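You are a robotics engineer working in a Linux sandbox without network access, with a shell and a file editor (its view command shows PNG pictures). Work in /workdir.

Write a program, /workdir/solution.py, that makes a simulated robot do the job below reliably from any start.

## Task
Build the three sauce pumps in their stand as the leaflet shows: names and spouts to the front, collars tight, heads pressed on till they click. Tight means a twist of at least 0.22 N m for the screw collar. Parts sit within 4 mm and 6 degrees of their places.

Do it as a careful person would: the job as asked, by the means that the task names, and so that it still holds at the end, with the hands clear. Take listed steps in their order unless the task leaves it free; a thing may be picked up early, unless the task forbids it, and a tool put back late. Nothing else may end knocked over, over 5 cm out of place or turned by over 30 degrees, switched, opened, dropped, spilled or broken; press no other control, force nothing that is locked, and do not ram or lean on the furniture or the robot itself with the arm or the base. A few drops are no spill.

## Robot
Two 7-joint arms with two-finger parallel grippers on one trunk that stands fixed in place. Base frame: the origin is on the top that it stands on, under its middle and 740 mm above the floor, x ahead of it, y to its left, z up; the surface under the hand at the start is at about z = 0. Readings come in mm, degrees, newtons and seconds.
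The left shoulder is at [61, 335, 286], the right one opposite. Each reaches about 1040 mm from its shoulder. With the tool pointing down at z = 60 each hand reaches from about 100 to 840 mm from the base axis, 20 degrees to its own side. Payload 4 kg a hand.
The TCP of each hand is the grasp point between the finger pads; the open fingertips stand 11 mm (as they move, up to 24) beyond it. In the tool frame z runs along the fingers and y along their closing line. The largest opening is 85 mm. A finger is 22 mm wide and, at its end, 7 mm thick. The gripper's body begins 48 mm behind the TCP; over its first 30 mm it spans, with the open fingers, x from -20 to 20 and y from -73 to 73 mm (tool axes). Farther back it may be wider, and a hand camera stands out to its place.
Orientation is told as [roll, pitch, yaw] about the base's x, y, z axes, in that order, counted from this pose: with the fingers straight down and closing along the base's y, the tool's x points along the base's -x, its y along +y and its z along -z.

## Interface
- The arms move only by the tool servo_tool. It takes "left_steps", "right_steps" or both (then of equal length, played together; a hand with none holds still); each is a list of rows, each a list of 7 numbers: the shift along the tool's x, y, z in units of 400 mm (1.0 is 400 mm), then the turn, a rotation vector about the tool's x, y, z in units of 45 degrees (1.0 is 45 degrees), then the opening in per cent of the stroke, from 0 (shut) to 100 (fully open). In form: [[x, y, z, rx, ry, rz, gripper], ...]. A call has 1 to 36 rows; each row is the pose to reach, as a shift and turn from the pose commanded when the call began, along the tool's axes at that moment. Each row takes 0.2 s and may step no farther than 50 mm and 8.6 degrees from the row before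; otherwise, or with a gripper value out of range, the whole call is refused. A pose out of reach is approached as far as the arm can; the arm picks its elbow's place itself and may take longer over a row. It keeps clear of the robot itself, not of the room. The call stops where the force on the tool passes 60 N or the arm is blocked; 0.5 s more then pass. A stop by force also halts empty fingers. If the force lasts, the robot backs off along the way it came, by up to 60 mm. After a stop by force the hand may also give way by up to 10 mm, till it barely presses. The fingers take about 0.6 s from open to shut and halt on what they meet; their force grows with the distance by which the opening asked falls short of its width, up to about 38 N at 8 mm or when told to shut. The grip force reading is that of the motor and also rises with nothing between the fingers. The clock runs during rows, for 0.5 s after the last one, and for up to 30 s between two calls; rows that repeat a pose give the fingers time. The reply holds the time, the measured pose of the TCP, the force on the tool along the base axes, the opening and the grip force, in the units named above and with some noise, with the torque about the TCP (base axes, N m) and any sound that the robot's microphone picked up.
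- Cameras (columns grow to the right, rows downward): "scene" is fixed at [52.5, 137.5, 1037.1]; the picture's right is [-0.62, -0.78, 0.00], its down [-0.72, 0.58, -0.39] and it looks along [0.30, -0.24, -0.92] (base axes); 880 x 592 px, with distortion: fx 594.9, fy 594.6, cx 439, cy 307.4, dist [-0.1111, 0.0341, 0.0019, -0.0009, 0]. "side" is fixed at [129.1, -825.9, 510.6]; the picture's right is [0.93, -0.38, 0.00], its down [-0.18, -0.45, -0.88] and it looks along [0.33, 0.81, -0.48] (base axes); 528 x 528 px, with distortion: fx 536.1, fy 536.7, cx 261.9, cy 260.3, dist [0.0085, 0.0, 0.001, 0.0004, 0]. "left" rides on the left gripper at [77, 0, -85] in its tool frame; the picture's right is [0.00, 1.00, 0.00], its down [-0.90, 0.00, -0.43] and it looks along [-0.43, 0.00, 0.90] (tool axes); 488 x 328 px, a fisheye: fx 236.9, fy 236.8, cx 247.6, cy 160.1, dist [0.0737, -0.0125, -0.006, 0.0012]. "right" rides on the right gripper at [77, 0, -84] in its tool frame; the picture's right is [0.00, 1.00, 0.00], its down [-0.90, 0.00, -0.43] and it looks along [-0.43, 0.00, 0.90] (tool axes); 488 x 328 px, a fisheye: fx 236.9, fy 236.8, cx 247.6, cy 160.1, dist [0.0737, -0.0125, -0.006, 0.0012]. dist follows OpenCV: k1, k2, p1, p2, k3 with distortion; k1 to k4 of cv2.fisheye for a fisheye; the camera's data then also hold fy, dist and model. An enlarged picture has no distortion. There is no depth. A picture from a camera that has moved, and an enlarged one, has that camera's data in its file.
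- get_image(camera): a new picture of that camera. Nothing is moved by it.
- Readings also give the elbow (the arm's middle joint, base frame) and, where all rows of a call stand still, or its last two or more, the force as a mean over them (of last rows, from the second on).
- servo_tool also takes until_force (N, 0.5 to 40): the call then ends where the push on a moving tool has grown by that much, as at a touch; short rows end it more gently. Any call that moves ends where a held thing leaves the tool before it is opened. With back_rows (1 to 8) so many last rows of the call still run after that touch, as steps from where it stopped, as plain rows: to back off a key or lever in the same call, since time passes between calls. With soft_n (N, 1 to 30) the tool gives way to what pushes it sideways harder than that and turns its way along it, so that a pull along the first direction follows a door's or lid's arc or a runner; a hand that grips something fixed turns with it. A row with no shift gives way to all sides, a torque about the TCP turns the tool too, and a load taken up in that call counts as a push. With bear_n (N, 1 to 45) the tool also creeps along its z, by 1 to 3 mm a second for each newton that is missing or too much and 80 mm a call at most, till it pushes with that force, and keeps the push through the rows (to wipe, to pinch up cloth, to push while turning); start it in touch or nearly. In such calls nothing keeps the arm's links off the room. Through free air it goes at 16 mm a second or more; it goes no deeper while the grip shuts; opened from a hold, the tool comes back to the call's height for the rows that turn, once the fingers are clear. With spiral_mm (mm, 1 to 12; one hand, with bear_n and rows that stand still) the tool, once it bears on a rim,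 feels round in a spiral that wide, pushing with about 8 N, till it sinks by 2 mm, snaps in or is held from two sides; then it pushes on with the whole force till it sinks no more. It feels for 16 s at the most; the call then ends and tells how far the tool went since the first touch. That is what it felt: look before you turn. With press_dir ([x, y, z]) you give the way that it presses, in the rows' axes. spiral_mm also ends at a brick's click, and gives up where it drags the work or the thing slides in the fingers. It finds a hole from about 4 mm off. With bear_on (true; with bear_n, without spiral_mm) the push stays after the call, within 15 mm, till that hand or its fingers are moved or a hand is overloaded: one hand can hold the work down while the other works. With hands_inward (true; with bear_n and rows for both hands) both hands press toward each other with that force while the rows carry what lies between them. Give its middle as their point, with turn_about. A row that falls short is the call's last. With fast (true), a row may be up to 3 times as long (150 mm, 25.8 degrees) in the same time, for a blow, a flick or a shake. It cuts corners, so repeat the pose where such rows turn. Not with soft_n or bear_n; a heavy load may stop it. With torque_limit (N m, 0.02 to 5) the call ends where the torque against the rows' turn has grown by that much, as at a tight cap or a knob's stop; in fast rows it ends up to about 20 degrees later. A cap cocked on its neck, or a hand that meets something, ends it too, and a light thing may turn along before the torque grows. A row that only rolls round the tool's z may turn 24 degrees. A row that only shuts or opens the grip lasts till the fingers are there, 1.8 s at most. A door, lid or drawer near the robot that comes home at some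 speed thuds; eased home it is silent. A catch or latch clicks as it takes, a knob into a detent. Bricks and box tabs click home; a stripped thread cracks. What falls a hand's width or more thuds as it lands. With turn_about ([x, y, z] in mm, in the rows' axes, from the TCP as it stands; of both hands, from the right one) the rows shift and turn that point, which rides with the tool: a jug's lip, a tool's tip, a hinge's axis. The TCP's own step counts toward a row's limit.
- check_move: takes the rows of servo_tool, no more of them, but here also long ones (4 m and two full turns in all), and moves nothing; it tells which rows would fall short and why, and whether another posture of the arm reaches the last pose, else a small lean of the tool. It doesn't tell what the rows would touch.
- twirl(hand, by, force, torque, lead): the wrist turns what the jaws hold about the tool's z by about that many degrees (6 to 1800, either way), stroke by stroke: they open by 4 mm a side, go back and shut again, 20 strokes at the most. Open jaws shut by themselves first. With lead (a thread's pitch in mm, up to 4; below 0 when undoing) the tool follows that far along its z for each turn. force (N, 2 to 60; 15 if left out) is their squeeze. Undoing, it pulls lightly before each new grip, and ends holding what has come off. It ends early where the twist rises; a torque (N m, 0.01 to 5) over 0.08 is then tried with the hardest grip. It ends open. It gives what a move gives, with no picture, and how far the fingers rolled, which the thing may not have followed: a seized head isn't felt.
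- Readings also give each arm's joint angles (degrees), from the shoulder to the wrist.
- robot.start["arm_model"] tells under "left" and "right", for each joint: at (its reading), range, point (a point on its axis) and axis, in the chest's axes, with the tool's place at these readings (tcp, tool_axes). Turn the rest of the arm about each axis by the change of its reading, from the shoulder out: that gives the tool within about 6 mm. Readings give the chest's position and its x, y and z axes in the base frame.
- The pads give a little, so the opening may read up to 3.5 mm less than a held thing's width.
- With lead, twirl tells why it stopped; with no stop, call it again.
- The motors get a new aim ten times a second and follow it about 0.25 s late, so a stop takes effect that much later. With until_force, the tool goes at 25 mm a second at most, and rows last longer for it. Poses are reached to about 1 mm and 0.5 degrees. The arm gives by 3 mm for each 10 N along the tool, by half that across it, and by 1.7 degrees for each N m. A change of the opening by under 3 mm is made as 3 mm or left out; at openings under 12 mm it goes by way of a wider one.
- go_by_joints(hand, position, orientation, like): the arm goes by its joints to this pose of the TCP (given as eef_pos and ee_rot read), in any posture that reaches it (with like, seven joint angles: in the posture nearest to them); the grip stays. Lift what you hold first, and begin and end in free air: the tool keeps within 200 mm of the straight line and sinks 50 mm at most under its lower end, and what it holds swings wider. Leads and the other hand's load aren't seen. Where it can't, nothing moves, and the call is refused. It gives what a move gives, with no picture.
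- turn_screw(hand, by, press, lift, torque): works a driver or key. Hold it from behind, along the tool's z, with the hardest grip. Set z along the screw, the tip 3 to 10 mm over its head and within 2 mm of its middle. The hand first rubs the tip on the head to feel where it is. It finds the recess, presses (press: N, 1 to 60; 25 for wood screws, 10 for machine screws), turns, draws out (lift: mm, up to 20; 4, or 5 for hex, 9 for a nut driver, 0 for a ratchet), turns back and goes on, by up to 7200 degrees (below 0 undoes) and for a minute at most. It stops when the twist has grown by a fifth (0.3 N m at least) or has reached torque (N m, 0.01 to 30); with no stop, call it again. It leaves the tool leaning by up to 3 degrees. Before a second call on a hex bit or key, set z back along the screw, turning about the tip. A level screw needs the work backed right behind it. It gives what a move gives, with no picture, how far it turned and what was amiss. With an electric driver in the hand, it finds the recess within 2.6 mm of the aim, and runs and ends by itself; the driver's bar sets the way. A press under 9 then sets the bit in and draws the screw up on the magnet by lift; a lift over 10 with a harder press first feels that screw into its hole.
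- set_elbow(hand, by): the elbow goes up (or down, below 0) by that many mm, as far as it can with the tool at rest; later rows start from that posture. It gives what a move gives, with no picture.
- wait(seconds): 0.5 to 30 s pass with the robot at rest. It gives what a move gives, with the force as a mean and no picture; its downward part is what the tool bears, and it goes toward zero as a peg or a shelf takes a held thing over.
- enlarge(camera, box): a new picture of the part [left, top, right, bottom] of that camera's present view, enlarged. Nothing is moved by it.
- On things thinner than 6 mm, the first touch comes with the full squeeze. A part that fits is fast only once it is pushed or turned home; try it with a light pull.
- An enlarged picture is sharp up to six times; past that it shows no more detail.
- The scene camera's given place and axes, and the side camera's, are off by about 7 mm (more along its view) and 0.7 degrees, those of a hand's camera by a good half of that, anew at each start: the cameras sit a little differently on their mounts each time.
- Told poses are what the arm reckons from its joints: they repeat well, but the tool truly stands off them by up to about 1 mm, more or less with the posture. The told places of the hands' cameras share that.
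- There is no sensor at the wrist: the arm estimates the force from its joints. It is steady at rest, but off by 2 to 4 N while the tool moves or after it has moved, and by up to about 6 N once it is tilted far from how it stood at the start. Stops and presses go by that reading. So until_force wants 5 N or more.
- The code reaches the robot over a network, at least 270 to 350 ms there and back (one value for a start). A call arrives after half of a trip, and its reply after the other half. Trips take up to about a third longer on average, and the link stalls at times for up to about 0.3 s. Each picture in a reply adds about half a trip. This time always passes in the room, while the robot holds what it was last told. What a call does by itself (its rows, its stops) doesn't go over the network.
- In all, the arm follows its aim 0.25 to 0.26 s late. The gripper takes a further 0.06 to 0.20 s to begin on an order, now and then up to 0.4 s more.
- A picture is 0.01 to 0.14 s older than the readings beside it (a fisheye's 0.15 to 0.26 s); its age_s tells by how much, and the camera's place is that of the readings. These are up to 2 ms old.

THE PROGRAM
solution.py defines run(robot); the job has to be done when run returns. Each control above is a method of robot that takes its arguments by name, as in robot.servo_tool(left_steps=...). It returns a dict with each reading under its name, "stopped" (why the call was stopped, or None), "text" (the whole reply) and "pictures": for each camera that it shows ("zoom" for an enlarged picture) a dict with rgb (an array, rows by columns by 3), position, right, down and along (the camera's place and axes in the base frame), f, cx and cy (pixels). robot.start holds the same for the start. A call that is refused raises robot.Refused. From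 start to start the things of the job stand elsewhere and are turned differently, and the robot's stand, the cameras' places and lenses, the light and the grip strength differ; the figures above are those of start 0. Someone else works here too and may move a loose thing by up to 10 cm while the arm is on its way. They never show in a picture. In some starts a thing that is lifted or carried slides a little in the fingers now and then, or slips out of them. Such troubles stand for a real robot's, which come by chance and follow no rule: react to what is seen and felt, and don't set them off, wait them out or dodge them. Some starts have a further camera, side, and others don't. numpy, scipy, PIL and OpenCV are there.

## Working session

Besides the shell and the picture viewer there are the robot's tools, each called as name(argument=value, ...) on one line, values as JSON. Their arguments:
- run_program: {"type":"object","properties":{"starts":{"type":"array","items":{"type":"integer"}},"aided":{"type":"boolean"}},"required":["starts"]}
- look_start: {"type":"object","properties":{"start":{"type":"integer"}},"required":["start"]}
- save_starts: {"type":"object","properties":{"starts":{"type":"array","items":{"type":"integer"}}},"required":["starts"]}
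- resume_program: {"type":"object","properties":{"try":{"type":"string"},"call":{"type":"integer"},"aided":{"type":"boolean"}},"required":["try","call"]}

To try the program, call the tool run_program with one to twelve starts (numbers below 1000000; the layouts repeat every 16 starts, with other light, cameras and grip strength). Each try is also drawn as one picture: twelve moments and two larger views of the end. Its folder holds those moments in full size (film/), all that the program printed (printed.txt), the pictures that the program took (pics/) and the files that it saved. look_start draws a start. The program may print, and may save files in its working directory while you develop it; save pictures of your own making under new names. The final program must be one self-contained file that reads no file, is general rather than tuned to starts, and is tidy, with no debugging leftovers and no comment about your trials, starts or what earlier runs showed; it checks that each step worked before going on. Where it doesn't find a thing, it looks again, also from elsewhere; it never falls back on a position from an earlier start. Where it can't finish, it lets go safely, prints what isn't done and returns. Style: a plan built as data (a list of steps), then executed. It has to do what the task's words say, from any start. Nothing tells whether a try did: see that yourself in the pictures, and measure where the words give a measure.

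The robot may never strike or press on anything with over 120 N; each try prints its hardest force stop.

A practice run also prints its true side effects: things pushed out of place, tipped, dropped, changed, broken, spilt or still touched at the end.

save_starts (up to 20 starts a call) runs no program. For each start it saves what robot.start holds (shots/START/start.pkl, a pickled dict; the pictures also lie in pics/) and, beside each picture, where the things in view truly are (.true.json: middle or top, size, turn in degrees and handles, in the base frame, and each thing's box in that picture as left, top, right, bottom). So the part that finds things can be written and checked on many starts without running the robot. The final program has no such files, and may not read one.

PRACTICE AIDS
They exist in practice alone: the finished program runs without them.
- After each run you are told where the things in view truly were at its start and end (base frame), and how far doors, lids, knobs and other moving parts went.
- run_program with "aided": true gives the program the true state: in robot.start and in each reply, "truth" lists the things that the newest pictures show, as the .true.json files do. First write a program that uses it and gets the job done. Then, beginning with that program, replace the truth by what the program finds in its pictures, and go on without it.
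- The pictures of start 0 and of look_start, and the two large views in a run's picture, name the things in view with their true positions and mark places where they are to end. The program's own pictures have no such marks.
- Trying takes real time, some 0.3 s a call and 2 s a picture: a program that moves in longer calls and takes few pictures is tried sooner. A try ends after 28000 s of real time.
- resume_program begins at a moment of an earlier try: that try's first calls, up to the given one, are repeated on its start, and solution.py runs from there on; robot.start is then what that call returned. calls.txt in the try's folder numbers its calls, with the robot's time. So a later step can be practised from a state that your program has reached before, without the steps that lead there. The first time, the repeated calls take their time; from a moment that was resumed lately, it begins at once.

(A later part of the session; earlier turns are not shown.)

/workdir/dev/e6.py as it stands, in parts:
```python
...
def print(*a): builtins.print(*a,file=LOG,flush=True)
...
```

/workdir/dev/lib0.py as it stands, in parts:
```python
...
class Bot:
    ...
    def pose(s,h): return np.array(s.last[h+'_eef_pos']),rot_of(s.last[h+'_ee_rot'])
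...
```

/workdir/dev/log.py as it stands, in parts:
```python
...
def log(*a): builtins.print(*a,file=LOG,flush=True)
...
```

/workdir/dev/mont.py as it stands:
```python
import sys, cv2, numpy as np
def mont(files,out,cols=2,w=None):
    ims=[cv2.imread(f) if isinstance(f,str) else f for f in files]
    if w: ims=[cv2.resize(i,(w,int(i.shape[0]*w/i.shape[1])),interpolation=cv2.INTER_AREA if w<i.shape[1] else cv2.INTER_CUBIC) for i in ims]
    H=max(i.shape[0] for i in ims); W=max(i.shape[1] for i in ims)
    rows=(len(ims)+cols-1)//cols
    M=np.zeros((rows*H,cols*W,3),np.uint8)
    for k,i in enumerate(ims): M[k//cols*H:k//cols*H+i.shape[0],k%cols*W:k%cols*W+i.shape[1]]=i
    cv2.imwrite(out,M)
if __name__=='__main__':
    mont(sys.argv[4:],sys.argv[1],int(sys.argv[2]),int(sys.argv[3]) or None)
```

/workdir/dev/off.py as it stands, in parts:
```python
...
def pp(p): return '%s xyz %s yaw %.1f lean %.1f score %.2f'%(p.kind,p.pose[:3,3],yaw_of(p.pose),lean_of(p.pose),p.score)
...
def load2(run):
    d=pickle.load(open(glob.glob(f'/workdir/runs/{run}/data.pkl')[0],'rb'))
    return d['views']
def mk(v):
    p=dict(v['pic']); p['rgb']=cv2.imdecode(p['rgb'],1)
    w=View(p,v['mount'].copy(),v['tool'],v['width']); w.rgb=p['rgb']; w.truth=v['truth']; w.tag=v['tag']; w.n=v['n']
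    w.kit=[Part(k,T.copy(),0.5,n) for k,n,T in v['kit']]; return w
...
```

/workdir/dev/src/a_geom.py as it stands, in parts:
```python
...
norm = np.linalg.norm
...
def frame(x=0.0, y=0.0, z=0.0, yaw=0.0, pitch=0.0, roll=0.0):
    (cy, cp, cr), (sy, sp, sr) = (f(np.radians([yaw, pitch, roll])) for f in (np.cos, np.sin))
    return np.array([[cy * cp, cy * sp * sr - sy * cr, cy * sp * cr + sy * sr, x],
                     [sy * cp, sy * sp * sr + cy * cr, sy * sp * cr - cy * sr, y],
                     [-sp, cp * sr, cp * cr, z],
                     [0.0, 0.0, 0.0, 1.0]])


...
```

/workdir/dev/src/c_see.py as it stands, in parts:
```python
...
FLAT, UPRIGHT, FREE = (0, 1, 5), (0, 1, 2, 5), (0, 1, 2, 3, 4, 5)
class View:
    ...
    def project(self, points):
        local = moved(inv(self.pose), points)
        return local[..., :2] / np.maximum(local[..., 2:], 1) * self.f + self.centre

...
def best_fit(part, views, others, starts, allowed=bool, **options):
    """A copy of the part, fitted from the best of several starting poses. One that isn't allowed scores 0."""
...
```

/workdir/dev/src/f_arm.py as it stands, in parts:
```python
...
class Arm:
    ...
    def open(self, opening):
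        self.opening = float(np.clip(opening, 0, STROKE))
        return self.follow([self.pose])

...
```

View /workdir/dev/o.png

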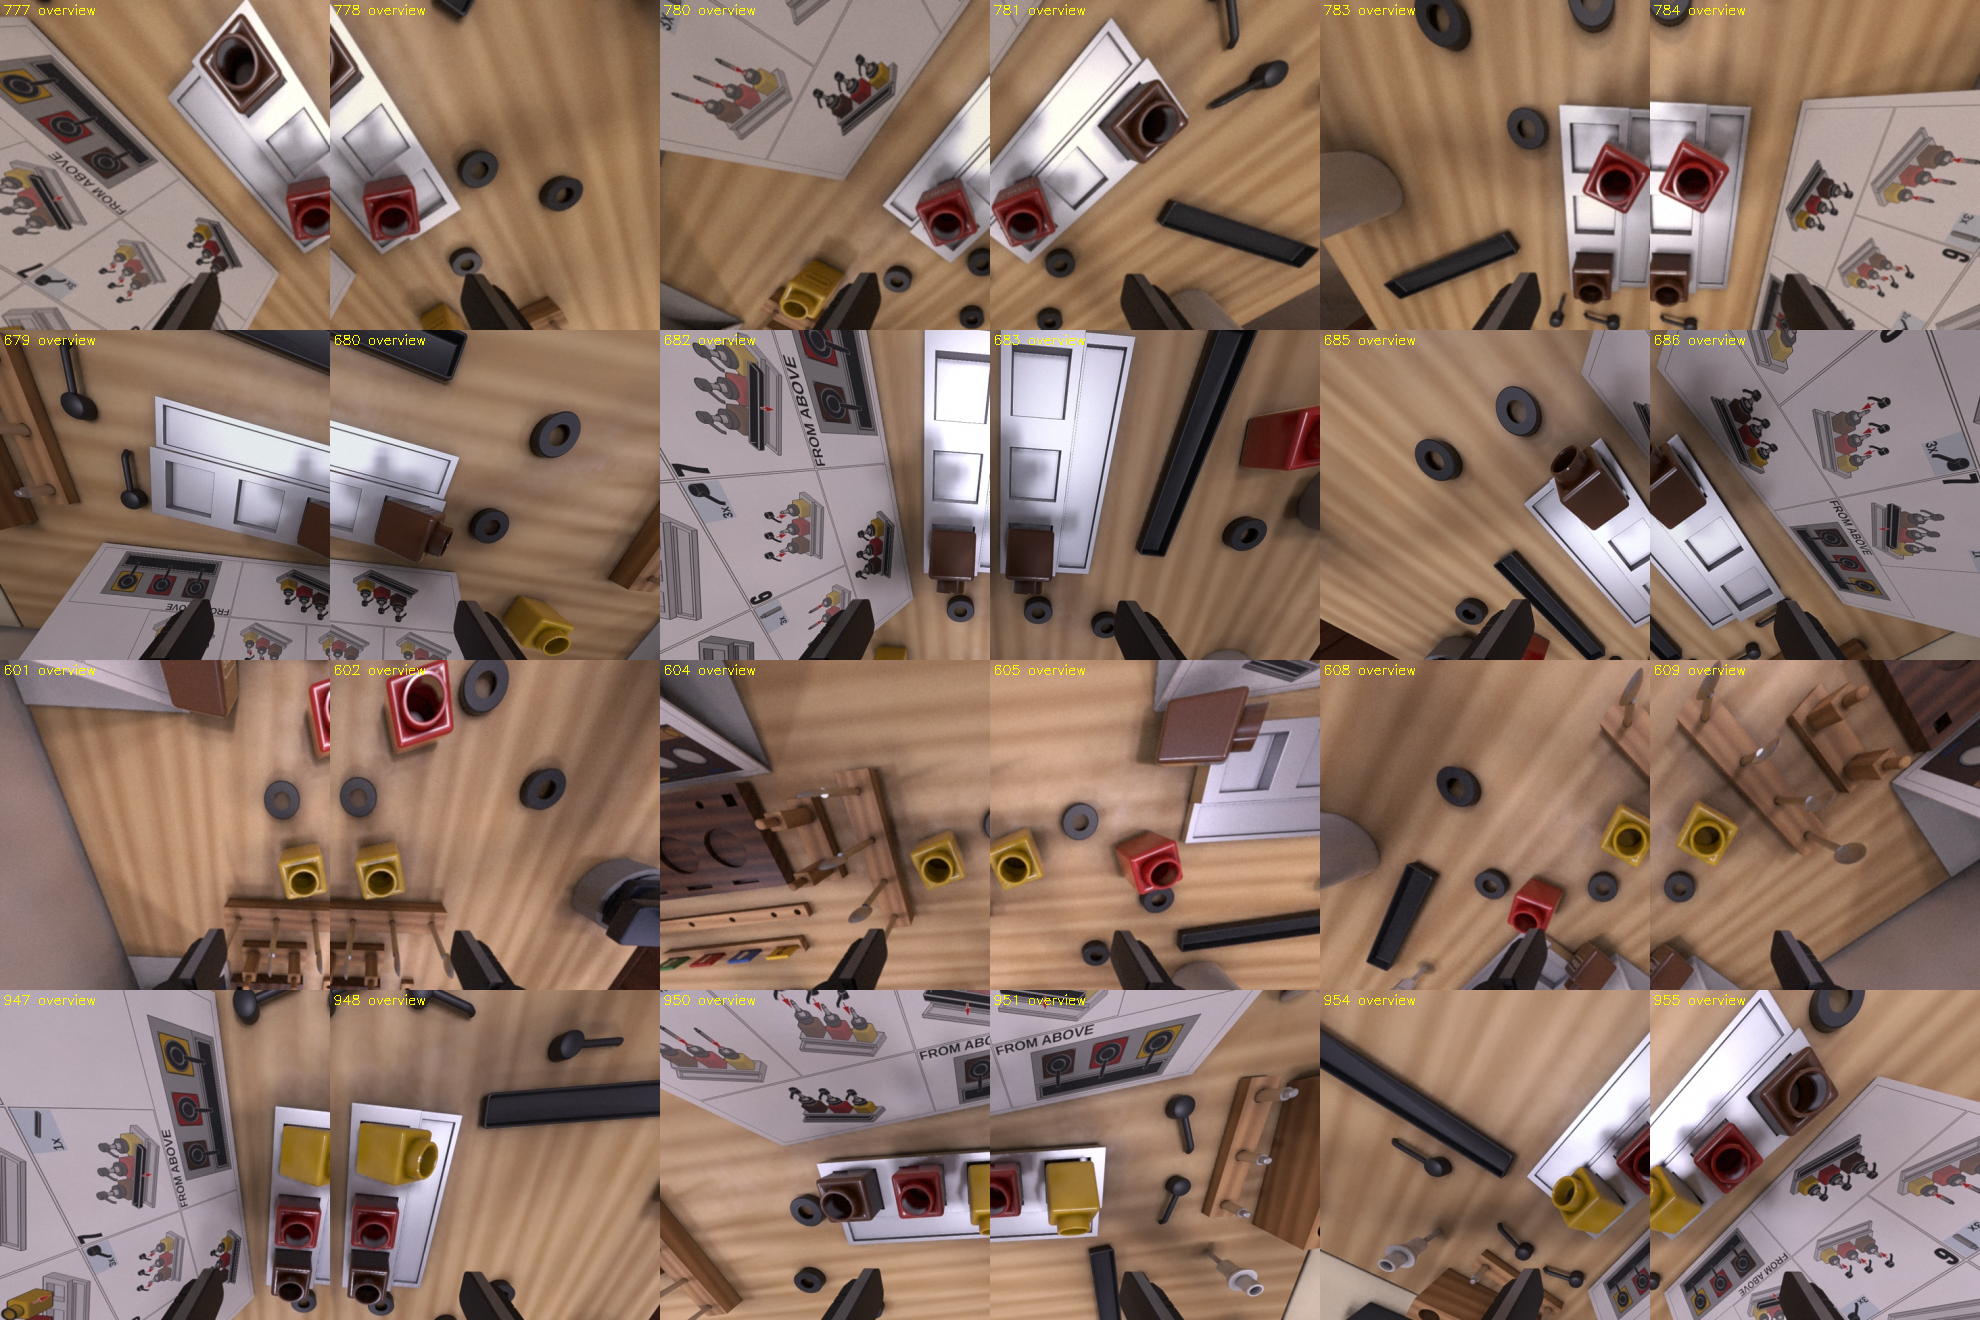

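```bash
cd /workdir/dev; for r in 145 148 106 111; do echo "== $r"; grep -v '^   #\|^         ' ../runs/041_start$r/log.txt | grep -v '^kit \(barrel\|plunger\|head\|collar\|pan\|leaflet\)\|strokes' | cut -c1-190 | head -${N:-62}; done
```

```text
== 145
==== STEP finding the kit real 0
mount left [-1.66, -0.86, 2.82, 0.17, 0.47, -0.36]
mount right [-1.98, -1.42, 6.17, -0.42, -0.18, -0.05]
kit stand [ 414.2 -354.6    0. ] yaw 0.1 lean 0.0 sc 0.70 | true-est [-0.2 -0.4  0. ] dyaw -0 tilt 0 z [0.0, 26.0]
kit steak [ 472.7 -162.9    0. ] yaw 59.5 lean 0.0 sc 0.60 | true-est [-0.7 -0.1  0. ] dyaw -180 tilt 0 z [0.0, 78.0]
kit mustard [480.8 -35.8   0. ] yaw 8.4 lean 0.0 sc 0.61 | true-est [-0.8 -1.2  0. ] dyaw -91 tilt 0 z [0.0, 78.0]
kit chili [ 614.9 -105.4    0. ] yaw -3.0 lean 0.0 sc 0.54 | true-est [0.1 0.4 0. ] dyaw -89 tilt 0 z [0.0, 78.0]
==== STEP steak crock real 371
  refit find_name 1 True steak [ 472.9 -163.2    0. ] yaw 59.9 lean 0.0 sc 0.52 | true-est [-0.9  0.2  0. ] dyaw -180 tilt 0 z [0.0, 78.0]
  refit find_name 1 True steak [ 472.4 -164.     0. ] yaw 60.2 lean 0.0 sc 0.58 | true-est [-0.4  1.   0. ] dyaw 180 tilt 0 z [0.0, 78.0]
  refit find_name 1 True steak [ 471.5 -163.     0. ] yaw 60.2 lean 0.0 sc 0.56 | true-est [ 0.5 -0.   0. ] dyaw 180 tilt 0 z [0.0, 78.0]
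  refit find_name 1 True steak [ 472.5 -162.1    0. ] yaw 60.5 lean 0.0 sc 0.53 | true-est [-0.5 -0.9  0. ] dyaw 180 tilt 0 z [0.0, 78.0]
  named True steak [ 472.5 -162.1    0. ] yaw -119.5 lean 0.0 sc 0.53 | true-est [-0.5 -0.9  0. ] dyaw -0 tilt 0 z [0.0, 78.0]
  way right cost 15 lean 0 turn -90
  refit pick 1 True steak [ 472.4 -163.1    0. ] yaw -119.9 lean 0.0 sc 0.62 | true-est [-0.4  0.1  0. ] dyaw -0 tilt 0 z [0.0, 78.0]
  refit pick 2 True steak [ 472.3 -162.9    0. ] yaw -120.0 lean 0.0 sc 0.56 | true-est [-0.3 -0.1  0. ] dyaw 0 tilt 0 z [0.0, 78.0]
  -> -0.8150262212918093
  setback TEST DROP 17 of 21 at [-20. -79.  57.]
!! steak crock: TEST DROP 17 of 21 at [-20. -79.  57.]
  refit seek 2 False steak [ 276.5 -433.6   58.8] yaw -77.0 lean 104.7 sc 0.00 | true-est [95.8 53.3 16.1] dyaw 49 tilt 0 z [26.0, 104.0]
  rolled steak [ 272.4 -431.    47.1] yaw 82.8 lean 97.0 sc 0.35 | true-est [98.9 51.  22.6] dyaw -111 tilt 0 z [26.0, 104.0]
  refit seek 2 False steak [ 409.7 -378.4    0. ] yaw 62.0 lean 0.0 sc 0.00 | true-est [ 0.3 -1.6 26. ] dyaw -90 tilt 0 z [26.0, 104.0]
  rolled steak [ 409.8 -379.6   26.5] yaw -28.5 lean 0.1 sc 0.52 | true-est [ 0.2 -0.4 -0.5] dyaw 0 tilt 0 z [26.0, 104.0]
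  seek steak [ 409.8 -379.6   26.5] yaw -28.5 lean 0.1 sc 0.52 | true-est [ 0.2 -0.4 -0.5] dyaw 0 tilt 0 z [26.0, 104.0]
  refit find_name 1 True steak [ 410.1 -379.6   26.5] yaw -28.9 lean 0.1 sc 0.55 | true-est [-0.1 -0.4 -0.5] dyaw 1 tilt 0 z [26.0, 104.0]
  refit find_name 1 True steak [ 410.3 -380.    26.5] yaw -27.9 lean 0.1 sc 0.58 | true-est [-0.3 -0.  -0.5] dyaw -0 tilt 0 z [26.0, 104.0]
  refit find_name 1 True steak [ 409.5 -379.9   26.5] yaw -27.9 lean 0.1 sc 0.56 | true-est [ 0.5 -0.1 -0.5] dyaw -0 tilt 0 z [26.0, 104.0]
  refit find_name 1 True steak [ 409.8 -379.4   26.5] yaw -28.0 lean 0.1 sc 0.58 | true-est [ 0.2 -0.5 -0.5] dyaw 0 tilt 0 z [26.0, 104.0]
  named True steak [ 409.8 -379.4   26.5] yaw -28.0 lean 0.1 sc 0.58 | true-est [ 0.2 -0.5 -0.5] dyaw 0 tilt 0 z [26.0, 104.0]
  way right cost 15 lean 0 turn 90
  refit pick 1 True steak [ 409.9 -380.    26.5] yaw -28.1 lean 0.1 sc 0.55 | true-est [ 0.1  0.  -0.5] dyaw 0 tilt 0 z [26.0, 104.0]
  refit pick 2 True steak [ 410.  -379.9   26.5] yaw -28.0 lean 0.1 sc 0.54 | true-est [-0.  -0.1 -0.5] dyaw 0 tilt 0 z [26.0, 104.0]
  -> -0.0759965903294102
  setback TEST DROP 2 of 7 at [-15. -55.  55.]
!! steak crock: TEST DROP 2 of 7 at [-15. -55.  55.]
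  refit seek 2 True steak [ 410.9 -380.5   26. ] yaw 61.6 lean 0.0 sc 0.59 | true-est [ 0.1 -0.5  0. ] dyaw -90 tilt 0 z [26.0, 104.0]
  rolled steak [ 411.  -380.6   26. ] yaw 61.7 lean 0.1 sc 0.58 | true-est [ 0.1 -0.5 -0. ] dyaw -90 tilt 0 z [26.0, 104.0]
  seek steak [ 410.9 -380.5   26. ] yaw 61.6 lean 0.0 sc 0.59 | true-est [ 0.1 -0.5  0. ] dyaw -90 tilt 0 z [26.0, 104.0]
  refit find_name 1 True steak [ 411.7 -381.    26. ] yaw 61.7 lean 0.0 sc 0.55 | true-est [-0.7  0.   0. ] dyaw -90 tilt 0 z [26.0, 104.0]
  refit find_name 1 True steak [ 411.2 -381.4   26. ] yaw 62.2 lean 0.0 sc 0.60 | true-est [-0.2  0.4  0. ] dyaw -90 tilt 0 z [26.0, 104.0]
  refit find_name 1 True steak [ 410.5 -380.4   26. ] yaw 62.4 lean 0.0 sc 0.58 | true-est [ 0.5 -0.6  0. ] dyaw -90 tilt 0 z [26.0, 104.0]
  refit find_name 1 True steak [ 411.6 -379.8   26. ] yaw 62.1 lean 0.0 sc 0.60 | true-est [-0.6 -1.2  0. ] dyaw -90 tilt 0 z [26.0, 104.0]
  named True steak [ 411.6 -379.8   26. ] yaw -27.9 lean 0.0 sc 0.60 | true-est [-0.6 -1.2  0. ] dyaw -0 tilt 0 z [26.0, 104.0]
  way right cost 16 lean 0 turn -90
  refit pick 1 True steak [ 411.5 -380.6   26. ] yaw -27.9 lean 0.0 sc 0.60 | true-est [-0.5 -0.4  0. ] dyaw -0 tilt 0 z [26.0, 104.0]
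  refit pick 2 True steak [ 411.3 -380.9   26. ] yaw -27.9 lean 0.0 sc 0.57 | true-est [-0.3 -0.1  0. ] dyaw -0 tilt 0 z [26.0, 104.0]
  -> 0.3849737787081864
  refit set_in 1 True stand [ 414.4 -354.3    0. ] yaw 0.1 lean 0.0 sc 0.72 | true-est [-0.4 -0.7  0. ] dyaw -0 tilt 0 z [0.0, 26.0]
  inhand False steak [ 388.  -441.2   50.4] yaw 0.1 lean 0.2 sc 0.57 | true-est [ 0.1 -0.7 -0.4] dyaw -0 tilt 0 z [50.0, 128.0]
  -> 0.0
  refit check 2 True steak [ 388.5 -442.3    8. ] yaw -0.0 lean 0.0 sc 0.55 | true-est [-0.5  0.3  0. ] dyaw 0 tilt 0 z [8.0, 86.0]
  misfit [0.3 0.  0.1]
==== STEP chili crock real 827
  refit find_name 1 True chili [ 615.6 -105.3    0. ] yaw -1.9 lean 0.0 sc 0.58 | true-est [-0.6  0.3  0. ] dyaw -90 tilt 0 z [0.0, 78.0]
  refit find_name 1 True chili [ 615.2 -105.8    0. ] yaw -0.5 lean 0.0 sc 0.59 | true-est [-0.2  0.8  0. ] dyaw -92 tilt 0 z [0.0, 78.0]
  refit find_name 1 True chili [ 614.2 -105.2    0. ] yaw -1.7 lean 0.0 sc 0.60 | true-est [0.8 0.2 0. ] dyaw -90 tilt 0 z [0.0, 78.0]
  refit find_name 1 True chili [ 614.7 -104.2    0. ] yaw -1.8 lean 0.0 sc 0.67 | true-est [ 0.3 -0.8  0. ] dyaw -90 tilt 0 z [0.0, 78.0]
  named True chili [ 614.7 -104.2    0. ] yaw -91.8 lean 0.0 sc 0.67 | true-est [ 0.3 -0.8  0. ] dyaw -0 tilt 0 z [0.0, 78.0]
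  way right cost 31 lean 0 turn -90
  refit pick 1 True chili [ 615.2 -105.3    0. ] yaw -91.9 lean 0.0 sc 0.68 | true-est [-0.2  0.3  0. ] dyaw -0 tilt 0 z [0.0, 78.0]
  refit pick 2 True chili [ 614.9 -105.4    0. ] yaw -91.8 lean 0.0 sc 0.60 | true-est [0.1 0.4 0. ] dyaw -0 tilt 0 z [0.0, 78.0]
  -> 0.3849737787081864
== 148
==== STEP finding the kit real 0
mount left [1.42, 1.09, 4.8, -0.34, -0.21, 0.04]
mount right [-0.18, 0.09, -7.15, -0.19, -0.02, 0.57]
kit stand [379.5 -44.8   0. ] yaw 172.8 lean 0.0 sc 0.73 | true-est [ 0.5 -0.2  0. ] dyaw 0 tilt 0 z [0.0, 26.0]
kit mustard [551.9 278.6   0. ] yaw 78.3 lean 0.0 sc 0.64 | true-est [ 0.1 -0.6  0. ] dyaw 2 tilt 0 z [0.0, 78.0]
kit steak [436.5 248.1   0. ] yaw 22.9 lean 0.0 sc 0.63 | true-est [ 0.5 -0.1  0. ] dyaw 0 tilt 0 z [0.0, 78.0]
kit chili [120.7 -69.    0. ] yaw 3.7 lean 0.0 sc 0.53 | true-est [ 1.3 -2.   0. ] dyaw 93 tilt 0 z [0.0, 78.0]
==== STEP steak crock real 380
  refit find_name 1 True steak [436.8 247.8   0. ] yaw 22.2 lean 0.0 sc 0.65 | true-est [0.2 0.2 0. ] dyaw 1 tilt 0 z [0.0, 78.0]
  refit find_name 1 True steak [435.5 247.4   0. ] yaw 22.0 lean 0.0 sc 0.75 | true-est [1.5 0.6 0. ] dyaw 1 tilt 0 z [0.0, 78.0]
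  refit find_name 1 True steak [435.9 248.6   0. ] yaw 23.0 lean 0.0 sc 0.75 | true-est [ 1.1 -0.6  0. ] dyaw 0 tilt 0 z [0.0, 78.0]
  refit find_name 1 True steak [437.7 248.8   0. ] yaw 23.5 lean 0.0 sc 0.68 | true-est [-0.7 -0.8  0. ] dyaw -1 tilt 0 z [0.0, 78.0]
  named True steak [437.7 248.8   0. ] yaw 23.5 lean 0.0 sc 0.68 | true-est [-0.7 -0.8  0. ] dyaw -1 tilt 0 z [0.0, 78.0]
  way left cost 18 lean 0 turn 90
  refit pick 1 True steak [436.3 248.3   0. ] yaw 22.8 lean 0.0 sc 0.75 | true-est [ 0.7 -0.3  0. ] dyaw 0 tilt 0 z [0.0, 78.0]
  refit pick 2 True steak [436.3 248.3   0. ] yaw 22.9 lean 0.0 sc 0.74 | true-est [ 0.7 -0.3  0. ] dyaw 0 tilt 0 z [0.0, 78.0]
  -> -0.41502622129181077
  setback TEST DROP 20 of 22 at [-26. -49.  50.]
!! steak crock: TEST DROP 20 of 22 at [-26. -49.  50.]
  refit seek 2 False steak [413.4   9.5  54. ] yaw 84.4 lean 90.0 sc 0.00 | true-est [ 0.8  5.7 -3. ] dyaw 89 tilt 59 z [6.0, 95.0]
  rolled steak [413.5  12.5  69.1] yaw 170.3 lean 100.6 sc 0.30 | true-est [  0.1   3.4 -11. ] dyaw 3 tilt 59 z [6.0, 95.0]
  setback it is nowhere to be seen
!! steak crock: it is nowhere to be seen
  refit seek 2 False steak [413.6   9.5  54. ] yaw 84.4 lean 90.0 sc 0.00 | true-est [ 0.6  5.7 -3. ] dyaw 89 tilt 59 z [6.0, 95.0]
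  rolled steak [412.8  12.5  42.6] yaw -100.8 lean 70.1 sc 0.00 | true-est [ 0.7  5.1 -4.9] dyaw -86 tilt 59 z [6.0, 95.0]
  refit seek 2 False steak [148.2 -66.7  28. ] yaw -172.3 lean 90.0 sc 0.00 | true-est [12.4  0.9 11. ] dyaw -91 tilt 0 z [0.0, 78.0]
  rolled steak [146.  -65.3 114.4] yaw -63.1 lean 95.3 sc 0.41 | true-est [ 12.5   7.4 -71.8] dyaw 160 tilt 0 z [0.0, 78.0]
  setback it is nowhere to be seen
!! steak crock: it is nowhere to be seen
  refit seek 2 False steak [413.5   9.6  54. ] yaw 84.5 lean 90.0 sc 0.00 | true-est [ 0.8  5.6 -3. ] dyaw 88 tilt 59 z [6.0, 95.0]
  rolled steak [413.5   9.   65. ] yaw -5.3 lean 93.0 sc 0.28 | true-est [ -0.2   6.3 -11.9] dyaw 178 tilt 59 z [6.0, 95.0]
  setback it is nowhere to be seen
!! steak crock: it is nowhere to be seen
  refit seek 2 False steak [413.6   9.4  54. ] yaw 84.6 lean 90.0 sc 0.00 | true-est [ 0.7  5.7 -3. ] dyaw 88 tilt 59 z [6.0, 95.0]
  rolled steak [413.6  12.2  68.7] yaw 23.4 lean 100.3 sc 0.29 | true-est [  0.    3.7 -10.7] dyaw 150 tilt 59 z [6.0, 95.0]
  refit seek 2 False steak [148.7 -66.5  28. ] yaw -172.4 lean 90.0 sc 0.00 | true-est [12.   0.7 11. ] dyaw -91 tilt 0 z [0.0, 78.0]
  rolled steak [148.3 -62.2 111.6] yaw -164.9 lean 77.1 sc 0.35 | true-est [  8.9   5.5 -81.3] dyaw -98 tilt 0 z [0.0, 78.0]
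  setback it is nowhere to be seen
!! steak crock: it is nowhere to be seen
  refit seek 2 False steak [413.5   9.5  54. ] yaw 84.4 lean 90.0 sc 0.00 | true-est [ 0.7  5.7 -3. ] dyaw 89 tilt 59 z [6.0, 95.0]
  rolled steak [412.9  10.4  57.4] yaw 172.3 lean 89.9 sc 0.31 | true-est [ 0.   4.9 -6.4] dyaw 1 tilt 59 z [6.0, 95.0]
  setback it is nowhere to be seen
!! steak crock: it is nowhere to be seen
  refit seek 2 False steak [413.4   9.6  54. ] yaw 84.3 lean 90.0 sc 0.00 | true-est [ 0.7  5.6 -3. ] dyaw 89 tilt 59 z [6.0, 95.0]
  rolled steak [412.7  10.6  57.2] yaw 172.5 lean 89.7 sc 0.31 | true-est [ 0.1  4.8 -6.4] dyaw 1 tilt 59 z [6.0, 95.0]
  refit seek 2 False steak [148.4 -66.8  28. ] yaw -172.8 lean 90.0 sc 0.00 | true-est [12.2  0.7 11. ] dyaw -90 tilt 0 z [0.0, 78.0]
  rolled steak [148.2 -66.3 113.2] yaw -72.1 lean 91.3 sc 0.41 | true-est [ 11.3   6.  -73.3] dyaw 169 tilt 0 z [0.0, 78.0]
  setback it is nowhere to be seen
!! steak crock: it is nowhere to be seen
  refit seek 2 False steak [406.4  91.3  62.3] yaw -101.8 lean 84.9 sc 0.00 | true-est [-27.3 -37.5 -14.7] dyaw -85 tilt 59 z [6.0, 95.0]
  rolled steak [409.3  97.1  52.4] yaw 85.9 lean 86.8 sc 0.22 | true-est [-30.1 -40.7  -3.6] dyaw 87 tilt 59 z [6.0, 95.0]
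  refit seek 2 False steak [413.5   9.5  54. ] yaw 84.3 lean 90.0 sc 0.00 | true-est [ 0.6  5.7 -3. ] dyaw 89 tilt 59 z [6.0, 95.0]
  rolled steak [412.7  20.8  74.1] yaw 172.0 lean 117.6 sc 0.36 | true-est [ 0.1 -1.  -5. ] dyaw 1 tilt 59 z [6.0, 95.0]
  setback it is nowhere to be seen
!! steak crock: it is nowhere to be seen
  refit seek 2 False steak [413.4   9.5  54. ] yaw 84.3 lean 90.0 sc 0.00 | true-est [ 0.7  5.7 -3. ] dyaw 89 tilt 59 z [6.0, 95.0]
  rolled steak [412.8  12.   66.6] yaw -11.5 lean 98.1 sc 0.29 | true-est [ -0.7   3.9 -10.2] dyaw -176 tilt 59 z [6.0, 95.0]
  setback it is nowhere to be seen
!! steak crock: it is nowhere to be seen
  refit seek 2 False steak [454.4  82.6  93.8] yaw 179.1 lean 156.4 sc 0.00 | true-est [-39.2 -44.   -7. ] dyaw -6 tilt 59 z [6.0, 95.0]
  rolled steak [454.9  89.6  89.2] yaw -173.8 lean 167.1 sc 0.23 | true-est [-38.7 -44.1  -0.2] dyaw -13 tilt 59 z [6.0, 95.0]
  refit seek 2 False steak [413.6   9.4  54. ] yaw 84.4 lean 90.0 sc 0.00 | true-est [ 0.7  5.8 -3. ] dyaw 89 tilt 59 z [6.0, 95.0]
== 106
==== STEP finding the kit real 0
mount left [2.04, 1.75, -3.79, -0.18, 0.26, -0.52]
mount right [-0.65, -1.54, -6.83, -0.34, -0.39, -0.23]
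kit stand [ 394.3 -399.7    0. ] yaw 175.8 lean 0.0 sc 0.67 | true-est [ 0.7 -0.3  0. ] dyaw 0 tilt 0 z [0.0, 26.0]
kit mustard [355.1 -29.6   0. ] yaw 14.1 lean 0.0 sc 0.64 | true-est [-0.1 -0.4  0. ] dyaw 90 tilt 0 z [0.0, 78.0]
kit chili [ 386.2 -200.4    0. ] yaw 21.2 lean 0.0 sc 0.60 | true-est [-0.2 -0.6  0. ] dyaw 180 tilt 0 z [0.0, 78.0]
kit steak [483.6 -87.2   0. ] yaw 35.3 lean 0.0 sc 0.51 | true-est [0.4 0.2 0. ] dyaw -179 tilt 0 z [0.0, 78.0]
==== STEP steak crock real 365
  refit find_name 1 True steak [483.8 -87.2   0. ] yaw 38.1 lean 0.0 sc 0.52 | true-est [0.2 0.2 0. ] dyaw 178 tilt 0 z [0.0, 78.0]
  refit find_name 1 True steak [484.  -87.6   0. ] yaw 36.3 lean 0.0 sc 0.57 | true-est [0.  0.6 0. ] dyaw 180 tilt 0 z [0.0, 78.0]
  refit find_name 1 True steak [483.3 -86.6   0. ] yaw 34.7 lean 0.0 sc 0.65 | true-est [ 0.7 -0.4  0. ] dyaw -179 tilt 0 z [0.0, 78.0]
  refit find_name 1 True steak [483.5 -86.9   0. ] yaw 37.2 lean 0.0 sc 0.60 | true-est [ 0.5 -0.1  0. ] dyaw 179 tilt 0 z [0.0, 78.0]
  named True steak [483.5 -86.9   0. ] yaw -142.8 lean 0.0 sc 0.60 | true-est [ 0.5 -0.1  0. ] dyaw -1 tilt 0 z [0.0, 78.0]
  way right cost 26 lean 0 turn 90
  refit pick 1 True steak [483.8 -86.8   0. ] yaw -143.7 lean 0.0 sc 0.59 | true-est [ 0.2 -0.2  0. ] dyaw -0 tilt 0 z [0.0, 78.0]
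  refit pick 2 True steak [483.8 -86.8   0. ] yaw -144.0 lean 0.0 sc 0.52 | true-est [ 0.2 -0.2  0. ] dyaw -0 tilt 0 z [0.0, 78.0]
  -> -0.21502622129180793
  setback TEST DROP 6 of 20 at [ -53. -226.   78.]
!! steak crock: TEST DROP 6 of 20 at [ -53. -226.   78.]
  refit seek 2 True steak [ 477.7 -148.9    0. ] yaw 32.8 lean 0.0 sc 0.52 | true-est [ 0.3 -0.1  0. ] dyaw 179 tilt 0 z [0.0, 78.0]
  rolled steak [ 477.4 -148.8   -0. ] yaw -57.2 lean 0.2 sc 0.52 | true-est [ 0.4 -0.1  0. ] dyaw -91 tilt 0 z [0.0, 78.0]
  seek steak [ 477.7 -148.9    0. ] yaw 32.8 lean 0.0 sc 0.52 | true-est [ 0.3 -0.1  0. ] dyaw 179 tilt 0 z [0.0, 78.0]
  refit find_name 1 True steak [ 477.9 -148.8    0. ] yaw 32.4 lean 0.0 sc 0.50 | true-est [ 0.1 -0.2  0. ] dyaw 180 tilt 0 z [0.0, 78.0]
  refit find_name 1 True steak [ 478.  -149.2    0. ] yaw 32.2 lean 0.0 sc 0.52 | true-est [-0.   0.2  0. ] dyaw 180 tilt 0 z [0.0, 78.0]
  refit find_name 1 True steak [ 477.2 -148.7    0. ] yaw 32.3 lean 0.0 sc 0.61 | true-est [ 0.8 -0.3  0. ] dyaw 180 tilt 0 z [0.0, 78.0]
  refit find_name 1 True steak [ 477.8 -148.8    0. ] yaw 33.7 lean 0.0 sc 0.58 | true-est [ 0.2 -0.2  0. ] dyaw 178 tilt 0 z [0.0, 78.0]
  named True steak [ 477.8 -148.8    0. ] yaw -146.3 lean 0.0 sc 0.58 | true-est [ 0.2 -0.2  0. ] dyaw -2 tilt 0 z [0.0, 78.0]
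  way right cost 15 lean 0 turn -90
  refit pick 1 True steak [ 478.  -149.1    0. ] yaw -147.9 lean 0.0 sc 0.64 | true-est [0.  0.1 0. ] dyaw -0 tilt 0 z [0.0, 78.0]
  refit pick 2 True steak [ 477.6 -149.2    0. ] yaw -147.8 lean 0.0 sc 0.60 | true-est [0.4 0.2 0. ] dyaw -0 tilt 0 z [0.0, 78.0]
  -> 0.3849737787081864
  setback TEST DROP 8 of 14 at [ -42. -151.   92.]
!! steak crock: TEST DROP 8 of 14 at [ -42. -151.   92.]
  refit seek 2 False steak [ 240.8 -825.3   28. ] yaw -90.1 lean 90.0 sc 0.00 | true-est [222.3 618.3  16. ] dyaw -98 tilt 54 z [-2.0, 90.0]
  rolled steak [ 240.  -827.1   28.3] yaw 26.7 lean 90.9 sc 0.22 | true-est [222.7 620.1  16.3] dyaw 145 tilt 54 z [-2.0, 90.0]
  refit seek 2 False steak [ 198.2 -825.2   28. ] yaw -90.1 lean 90.0 sc 0.00 | true-est [264.9 618.2  16. ] dyaw -98 tilt 54 z [-2.0, 90.0]
  rolled steak [ 198.  -826.4   27.6] yaw 179.6 lean 88.2 sc 0.21 | true-est [265.2 619.3  15.2] dyaw -8 tilt 54 z [-2.0, 90.0]
  setback it is nowhere to be seen
!! steak crock: it is nowhere to be seen
  refit seek 2 True steak [361.9 -57.2  31.2] yaw 104.1 lean 90.0 sc 0.47 | true-est [  2.6 -10.6   7.8] dyaw -0 tilt 0 z [0.0, 78.0]
  rolled steak [363.9 -52.3 119.2] yaw 19.6 lean 91.7 sc 0.25 | true-est [  3.5 -14.7 -79. ] dyaw 84 tilt 0 z [0.0, 78.0]
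  seek steak [361.9 -57.2  31.2] yaw 104.1 lean 90.0 sc 0.47 | true-est [  2.6 -10.6   7.8] dyaw -0 tilt 0 z [0.0, 78.0]
  refit take_stock 2 True mustard [355.  -29.6   0. ] yaw 13.9 lean 0.0 sc 0.56 | true-est [-0.  -0.4  0. ] dyaw 90 tilt 0 z [0.0, 78.0]
  refit take_stock 2 False chili [ 386.2 -200.4    0. ] yaw 21.2 lean 0.0 sc 0.60 | true-est [-59.2  -1.6   0. ] dyaw 176 tilt 0 z [0.0, 78.0]
  refit take_stock 2 True collar [ 386.1 -119.     0. ] yaw 0.0 lean 0.0 sc 0.72 | true-est [0.9 0.  0.5] dyaw -162 tilt 0 z [0.0, 17.0]
  refit seek 2 True chili [ 326.3 -202.1    0. ] yaw 16.6 lean 0.0 sc 0.57 | true-est [0.7 0.1 0. ] dyaw -180 tilt 0 z [0.0, 78.0]
  rolled chili [ 325.8 -201.9   -0.1] yaw 16.8 lean 0.6 sc 0.56 | true-est [0.9 0.  0.1] dyaw -180 tilt 0 z [0.0, 78.0]
  seek chili [ 326.3 -202.1    0. ] yaw 16.6 lean 0.0 sc 0.57 | true-est [0.7 0.1 0. ] dyaw -180 tilt 0 z [0.0, 78.0]
  refit take_stock 2 True mustard [355.3 -30.    0. ] yaw 13.8 lean 0.0 sc 0.60 | true-est [-0.3 -0.   0. ] dyaw 90 tilt 0 z [0.0, 78.0]
  refit take_stock 2 True chili [ 326.4 -202.2    0. ] yaw 16.3 lean 0.0 sc 0.55 | true-est [0.6 0.2 0. ] dyaw -179 tilt 0 z [0.0, 78.0]
  refit take_stock 2 True collar [ 386.9 -119.5    1.1] yaw 0.0 lean 0.0 sc 0.77 | true-est [ 0.1  0.5 -0.6] dyaw -162 tilt 0 z [0.0, 17.0]
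  setback no hand can take it as it lies
!! steak crock: no hand can take it as it lies
  refit seek 2 False steak [ 358.  -193.7   28. ] yaw -162.9 lean 90.0 sc 0.00 | true-est [ 6.2  3.2 11. ] dyaw -0 tilt 0 z [0.0, 78.0]
  rolled steak [ 359.5 -193.4  125.4] yaw 106.5 lean 106.6 sc 0.29 | true-est [  2.9   3.5 -75.2] dyaw 91 tilt 0 z [0.0, 78.0]
  refit seek 2 False steak [ 317.3 -176.5   28. ] yaw -72.8 lean 90.0 sc 0.00 | true-est [-1.8 11.7 11. ] dyaw -90 tilt 0 z [0.0, 78.0]
  rolled steak [ 312.7 -175.7  118.9] yaw 89.5 lean 110.1 sc 0.22 | true-est [  1.7   8.1 -66.5] dyaw 108 tilt 0 z [0.0, 78.0]
  refit seek 2 False steak [388.6 110.2  58.4] yaw 175.0 lean 121.1 sc 0.00 | true-est [ -33.2 -106.8    0.7] dyaw -71 tilt 0 z [0.0, 78.0]
  rolled steak [390.2 112.   51.1] yaw -110.6 lean 115.8 sc 0.38 | true-est [ -35.3 -106.9    4.9] dyaw -145 tilt 0 z [0.0, 78.0]
  refit seek 2 False steak [ 239.2 -825.1   28. ] yaw -89.9 lean 90.0 sc 0.00 | true-est [223.7 618.1  16. ] dyaw -98 tilt 54 z [-2.0, 90.0]
  rolled steak [ 238.8 -826.9   29.4] yaw -0.2 lean 89.8 sc 0.23 | true-est [224.3 619.9  14.5] dyaw 172 tilt 54 z [-2.0, 90.0]
  refit seek 2 False steak [ 198.6 -825.1   28. ] yaw -90.0 lean 90.0 sc 0.00 | true-est [264.4 618.1  16. ] dyaw -98 tilt 54 z [-2.0, 90.0]
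== 111
==== STEP finding the kit real 0
mount left [1.41, 3.02, -0.08, -0.33, -0.09, -0.22]
mount right [-3.15, -3.95, 3.77, 0.17, -0.12, -0.38]
kit stand [435.3  35.8   0. ] yaw 173.0 lean 0.0 sc 0.74 | true-est [-0.3 -0.8  0. ] dyaw -0 tilt 0 z [0.0, 26.0]
kit steak [507.9 301.4   0. ] yaw 39.9 lean 0.0 sc 0.64 | true-est [-0.9 -1.4  0. ] dyaw -92 tilt 0 z [0.0, 78.0]
kit chili [217.8  97.4   0. ] yaw 71.6 lean 0.0 sc 0.63 | true-est [ 0.2 -0.4  0. ] dyaw -90 tilt 0 z [0.0, 78.0]
kit mustard [205.7 318.    0. ] yaw 27.8 lean 0.0 sc 0.62 | true-est [ 0.3 -1.   0. ] dyaw 91 tilt 0 z [0.0, 78.0]
==== STEP steak crock real 385
  refit find_name 1 True steak [507.9 300.9   0. ] yaw 37.7 lean 0.0 sc 0.63 | true-est [-0.9 -0.9  0. ] dyaw -90 tilt 0 z [0.0, 78.0]
  refit find_name 1 True steak [506.7 300.5   0. ] yaw 38.1 lean 0.0 sc 0.70 | true-est [ 0.3 -0.5  0. ] dyaw -90 tilt 0 z [0.0, 78.0]
  refit find_name 1 True steak [506.4 302.2   0. ] yaw 38.2 lean 0.0 sc 0.73 | true-est [ 0.6 -2.2  0. ] dyaw -90 tilt 0 z [0.0, 78.0]
  refit find_name 1 True steak [508.7 302.    0. ] yaw 38.7 lean 0.0 sc 0.66 | true-est [-1.7 -2.   0. ] dyaw -91 tilt 0 z [0.0, 78.0]
  named True steak [508.7 302.    0. ] yaw -51.3 lean 0.0 sc 0.66 | true-est [-1.7 -2.   0. ] dyaw -1 tilt 0 z [0.0, 78.0]
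  way left cost 25 lean 0 turn 90
  refit pick 1 True steak [508.  301.5   0. ] yaw -51.6 lean 0.0 sc 0.75 | true-est [-1.  -1.5  0. ] dyaw -0 tilt 0 z [0.0, 78.0]
  refit pick 2 True steak [507.9 301.5   0. ] yaw -51.7 lean 0.0 sc 0.70 | true-est [-0.9 -1.5  0. ] dyaw -0 tilt 0 z [0.0, 78.0]
  -> 0.4849737787081878
  setback TEST DROP 25 of 33 at [ -29. -109.   56.]
!! steak crock: TEST DROP 25 of 33 at [ -29. -109.   56.]
  refit seek 2 False steak [481.4 157.5   0. ] yaw 25.3 lean 0.0 sc 0.00 | true-est [ 0.6 -0.5 26. ] dyaw 89 tilt 0 z [26.0, 104.0]
  rolled steak [482.1 158.1  27. ] yaw -156.4 lean 0.5 sc 0.62 | true-est [ 0.1 -0.9 -1. ] dyaw -90 tilt 0 z [26.0, 104.0]
  seek steak [482.1 158.1  27. ] yaw -156.4 lean 0.5 sc 0.62 | true-est [ 0.1 -0.9 -1. ] dyaw -90 tilt 0 z [26.0, 104.0]
  refit find_name 1 True steak [482.4 158.4  27. ] yaw -156.2 lean 0.5 sc 0.58 | true-est [-0.2 -1.2 -1. ] dyaw -90 tilt 0 z [26.0, 104.0]
  refit find_name 1 True steak [482.8 157.8  27. ] yaw -156.1 lean 0.5 sc 0.60 | true-est [-0.5 -0.6 -1. ] dyaw -90 tilt 0 z [26.0, 104.0]
  refit find_name 1 True steak [482.  157.7  27. ] yaw -156.3 lean 0.5 sc 0.69 | true-est [ 0.3 -0.5 -1. ] dyaw -90 tilt 0 z [26.0, 104.0]
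  refit find_name 1 True steak [482.4 158.   27. ] yaw -155.5 lean 0.5 sc 0.63 | true-est [-0.1 -0.8 -1. ] dyaw -91 tilt 0 z [26.0, 104.0]
  named True steak [482.4 158.   27. ] yaw 114.5 lean 0.5 sc 0.63 | true-est [-0.1 -0.8 -1. ] dyaw -1 tilt 0 z [26.0, 104.0]
  way left cost 12 lean 0 turn 0
  refit pick 1 True steak [482.5 157.9  27. ] yaw 113.8 lean 0.5 sc 0.71 | true-est [-0.2 -0.6 -1. ] dyaw 0 tilt 0 z [26.0, 104.0]
  refit pick 2 True steak [482.4 157.8  27. ] yaw 113.9 lean 0.5 sc 0.67 | true-est [-0.1 -0.6 -1. ] dyaw 0 tilt 0 z [26.0, 104.0]
  -> 0.020762828134323286
  setback TEST DROP 10 of 11 at [ 12. -87.  52.]
!! steak crock: TEST DROP 10 of 11 at [ 12. -87.  52.]
  refit seek 2 False steak [467.5 135.8  28. ] yaw 172.5 lean 90.0 sc 0.00 | true-est [  8.2 -11.9  37. ] dyaw -3 tilt 0 z [26.0, 104.0]
  rolled steak [471.3 135.1  63.9] yaw -75.2 lean 75.7 sc 0.18 | true-est [  3.2 -11.3  -8.5] dyaw -116 tilt 0 z [26.0, 104.0]
  refit seek 2 True steak [436.9 130.4  26. ] yaw 78.8 lean 0.0 sc 0.64 | true-est [ 0.1 -1.4  0. ] dyaw 90 tilt 0 z [26.0, 104.0]
  rolled steak [437.2 130.3  26.5] yaw 79.0 lean 0.4 sc 0.65 | true-est [ 0.1 -1.2 -0.5] dyaw 90 tilt 0 z [26.0, 104.0]
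  seek steak [436.9 130.4  26. ] yaw 78.8 lean 0.0 sc 0.64 | true-est [ 0.1 -1.4  0. ] dyaw 90 tilt 0 z [26.0, 104.0]
  refit find_name 1 True steak [436.9 129.5  26. ] yaw 78.5 lean 0.0 sc 0.72 | true-est [ 0.1 -0.5  0. ] dyaw 90 tilt 0 z [26.0, 104.0]
  refit find_name 1 True steak [436.  130.2  26. ] yaw 78.4 lean 0.0 sc 0.75 | true-est [ 1.  -1.2  0. ] dyaw 91 tilt 0 z [26.0, 104.0]
  refit find_name 1 True steak [436.8 131.5  26. ] yaw 78.7 lean 0.0 sc 0.73 | true-est [ 0.2 -2.5  0. ] dyaw 90 tilt 0 z [26.0, 104.0]
  refit find_name 1 True steak [437.9 130.7  26. ] yaw 79.3 lean 0.0 sc 0.65 | true-est [-0.9 -1.7  0. ] dyaw 90 tilt 0 z [26.0, 104.0]
  named True steak [437.9 130.7  26. ] yaw 169.3 lean 0.0 sc 0.65 | true-est [-0.9 -1.7  0. ] dyaw -0 tilt 0 z [26.0, 104.0]
  way left cost 11 lean 0 turn 0
  refit pick 1 True steak [437.  130.3  26. ] yaw 168.7 lean 0.0 sc 0.70 | true-est [-0.  -1.3  0. ] dyaw 0 tilt 0 z [26.0, 104.0]
  refit pick 2 True steak [436.7 130.2  26. ] yaw 168.7 lean 0.0 sc 0.70 | true-est [ 0.3 -1.2  0. ] dyaw 0 tilt 0 z [26.0, 104.0]
  -> 0.4849737787081949
  refit set_in 1 True stand [435.8  36.3   0. ] yaw 173.0 lean 0.0 sc 0.68 | true-est [-0.8 -1.3  0. ] dyaw -0 tilt 0 z [0.0, 26.0]
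  inhand True steak [472.8 120.8  47. ] yaw 173.3 lean 0.1 sc 0.70 | true-est [-25.8   3.2 -18. ] dyaw -0 tilt 6 z [26.0, 109.0]
  -> 35.28731681192522
  inhand False steak [472.9 121.2  43.3] yaw 173.2 lean 0.1 sc 0.70 | true-est [-27.    2.8 -16.3] dyaw -0 tilt 1 z [26.0, 105.0]
!! steak crock: it stops 33 mm over its seat
  refit set_in 1 True stand [436.   36.2   0. ] yaw 173.1 lean 0.0 sc 0.70 | true-est [-1.  -1.2  0. ] dyaw -0 tilt 0 z [0.0, 26.0]
  inhand True steak [473.6 120.   35.6] yaw 170.7 lean 0.2 sc 0.70 | true-est [-27.5   3.9  -0.6] dyaw 2 tilt 2 z [34.0, 114.0]
  -> 18.944213542818005
  inhand False steak [473.  120.2  26.9] yaw 172.9 lean 0.1 sc 0.70 | true-est [-28.    2.8  -0.9] dyaw 2 tilt 3 z [24.0, 106.0]
!! steak crock: it stops 17 mm over its seat
  refit set_in 1 True stand [435.8  36.2   0. ] yaw 173.1 lean 0.0 sc 0.68 | true-est [-0.8 -1.2  0. ] dyaw -0 tilt 0 z [0.0, 26.0]
  inhand True steak [473.1 118.7  50.5] yaw 170.7 lean 0.5 sc 0.70 | true-est [-29.8   3.2   1.5] dyaw 5 tilt 9 z [48.0, 134.0]
  -> 17.269786475257675
  inhand False steak [473.3 120.   25.3] yaw 173.3 lean 0.1 sc 0.70 | true-est [-29.3   2.1   1.7] dyaw 5 tilt 10 z [22.0, 109.0]
!! steak crock: it stops 15 mm over its seat
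```

```bash
cd /workdir/dev; cat > t110.py <<'EOF'
"""collect crock seek episodes"""
from off import *
import re
EP=[]
for r in ('145','148','106','111'):
    vs=load2('041_start'+r); L=open(f'../runs/041_start{r}/log.txt').read()
    for m in re.finditer(r'!! (\w+) crock: (TEST DROP|it slipped|it is not where)',L):
        name=m[1]; n=int(re.findall(r'^   #(\d+) ',L[:m.start()],re.M)[-1])
        after=[v for v in vs if v['n']>n]; picks=[v for v in vs if v['n']<n and v['tag'].endswith('pick')][-2:]
        ov=[v for v in after if 'overview' in v['tag']][:6]
        t=[t for v in ov for t in v['truth'] or [] if t['name']==name+' crock']
        if not t: print('no truth'); continue
        t=t[-1]; same=lambda v:any(u['name']==t['name'] and u['centre']==t['centre'] for u in v['truth'] or [])
        cl=[v for v in after if 'close_views' in v['tag'] and same(v)]
        cl=[v for v in cl if norm(mk(v).project(np.array(t['centre']))-mk(v).size/2)<120][:2]
        ov2=[v for v in [v for v in after if 'overview' in v['tag']][6:12] if same(v)]
        EP.append(dict(run=r,name=name,picks=picks,ov=ov,ov2=ov2,close=cl,truth=t))
        print(r,name,n,t['centre'],t['tilt'],t['yaw'],len(ov2),len(cl))
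for e in EP:
    W=[mk(v) for v in e['ov']+e['close']]; t=e['truth']; kit=W[0].kit; part=[p for p in kit if p.name==e['name']][0]
    starts=[frame(*t['centre'],t['yaw']+90*k,t['tilt'])@frame(z=-39) for k in range(4)]
    f=best_fit(part,W,kit,starts,freedom=FREE,reaches=(3,2,1.5)); e['pose']=f.pose; print(pp(f),(f.pose@frame(z=39))[:3,3]-t['centre'])
pickle.dump(EP,open('crocks.pkl','wb'))
EOF
timeout 550 python t110.py; ls -la crocks.pkl
```

```text
145 steak 99 [410.0, -380.0, 65.0] 0 62.0 0 2
145 steak 141 [411.0, -381.0, 65.0] 0 62.0 6 2
145 chili 224 [416.0, -291.0, 65.0] 0 64.0 6 2
148 steak 101 [418.0, 54.0, 51.0] 59 -97.0 6 2
106 steak 95 [478.0, -149.0, 39.0] 0 -58.0 0 2
106 steak 130 [463.0, -246.0, 44.0] 54 -98.0 6 0
111 steak 101 [482.0, 157.0, 65.0] 0 -156.0 0 2
111 steak 142 [437.0, 129.0, 65.0] 0 -101.0 6 2
111 steak 232 [497.0, 325.0, 39.0] 0 -175.0 0 2
111 chili 311 [254.0, 12.0, 28.0] 90 94.0 0 2
111 chili 377 [367.0, 210.0, 39.0] 0 176.0 0 2
111 mustard 470 [450.0, -91.0, 65.0] 0 -91.0 6 2
111 mustard 527 [453.0, -91.0, 65.0] 0 -90.0 6 2
111 mustard 586 [434.0, -53.0, 53.0] 47 -97.0 6 2
crock xyz [ 409.9  -379.45   26.07] yaw 151.8 lean 0.2 score 0.54 [-0.06  0.45  0.07]
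crock xyz [ 411.17 -380.43   25.75] yaw 151.8 lean 0.1 score 0.58 [ 0.12  0.51 -0.25]
crock xyz [ 415.35 -290.28   25.78] yaw -25.7 lean 0.4 score 0.60 [-0.4   0.61 -0.22]
crock xyz [413.53  21.38  30.35] yaw 82.3 lean 59.1 score 0.69 [-0.12  0.56 -0.63]
crock xyz [ 477.68 -148.79   -0.16] yaw 32.2 lean 0.2 score 0.52 [-0.22  0.16 -0.16]
crock xyz [ 467.23 -215.22   19.57] yaw -98.4 lean 54.1 score 0.52 [-0.03 -0.51 -1.55]
crock xyz [482.09 158.06  26.08] yaw 113.8 lean 0.3 score 0.61 [-0.01  0.86  0.08]
crock xyz [437.52 130.09  26.26] yaw -11.0 lean 0.4 score 0.62 [0.23 1.09 0.26]
crock xyz [496.9  327.02  -1.08] yaw -84.7 lean 0.5 score 0.61 [ 0.04  1.71 -1.08]
crock xyz [257.22 -25.7   27.06] yaw 66.8 lean 89.3 score 0.74 [ 0.88  1.23 -0.44]
crock xyz [367.35 211.89  -0.53] yaw -94.1 lean 0.6 score 0.60 [ 0.25  1.45 -0.53]
crock xyz [449.55 -90.32  25.67] yaw 88.4 lean 0.3 score 0.61 [-0.32  0.53 -0.33]
crock xyz [452.35 -90.17  25.48] yaw 179.3 lean 0.3 score 0.62 [-0.42  0.78 -0.52]
crock xyz [461.09 -55.74  26.17] yaw 172.2 lean 46.2 score 0.61 [-0.86  0.52  0.18]
-rw-r--r-- 1 agent agent 19836514 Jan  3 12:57 crocks.pkl
```

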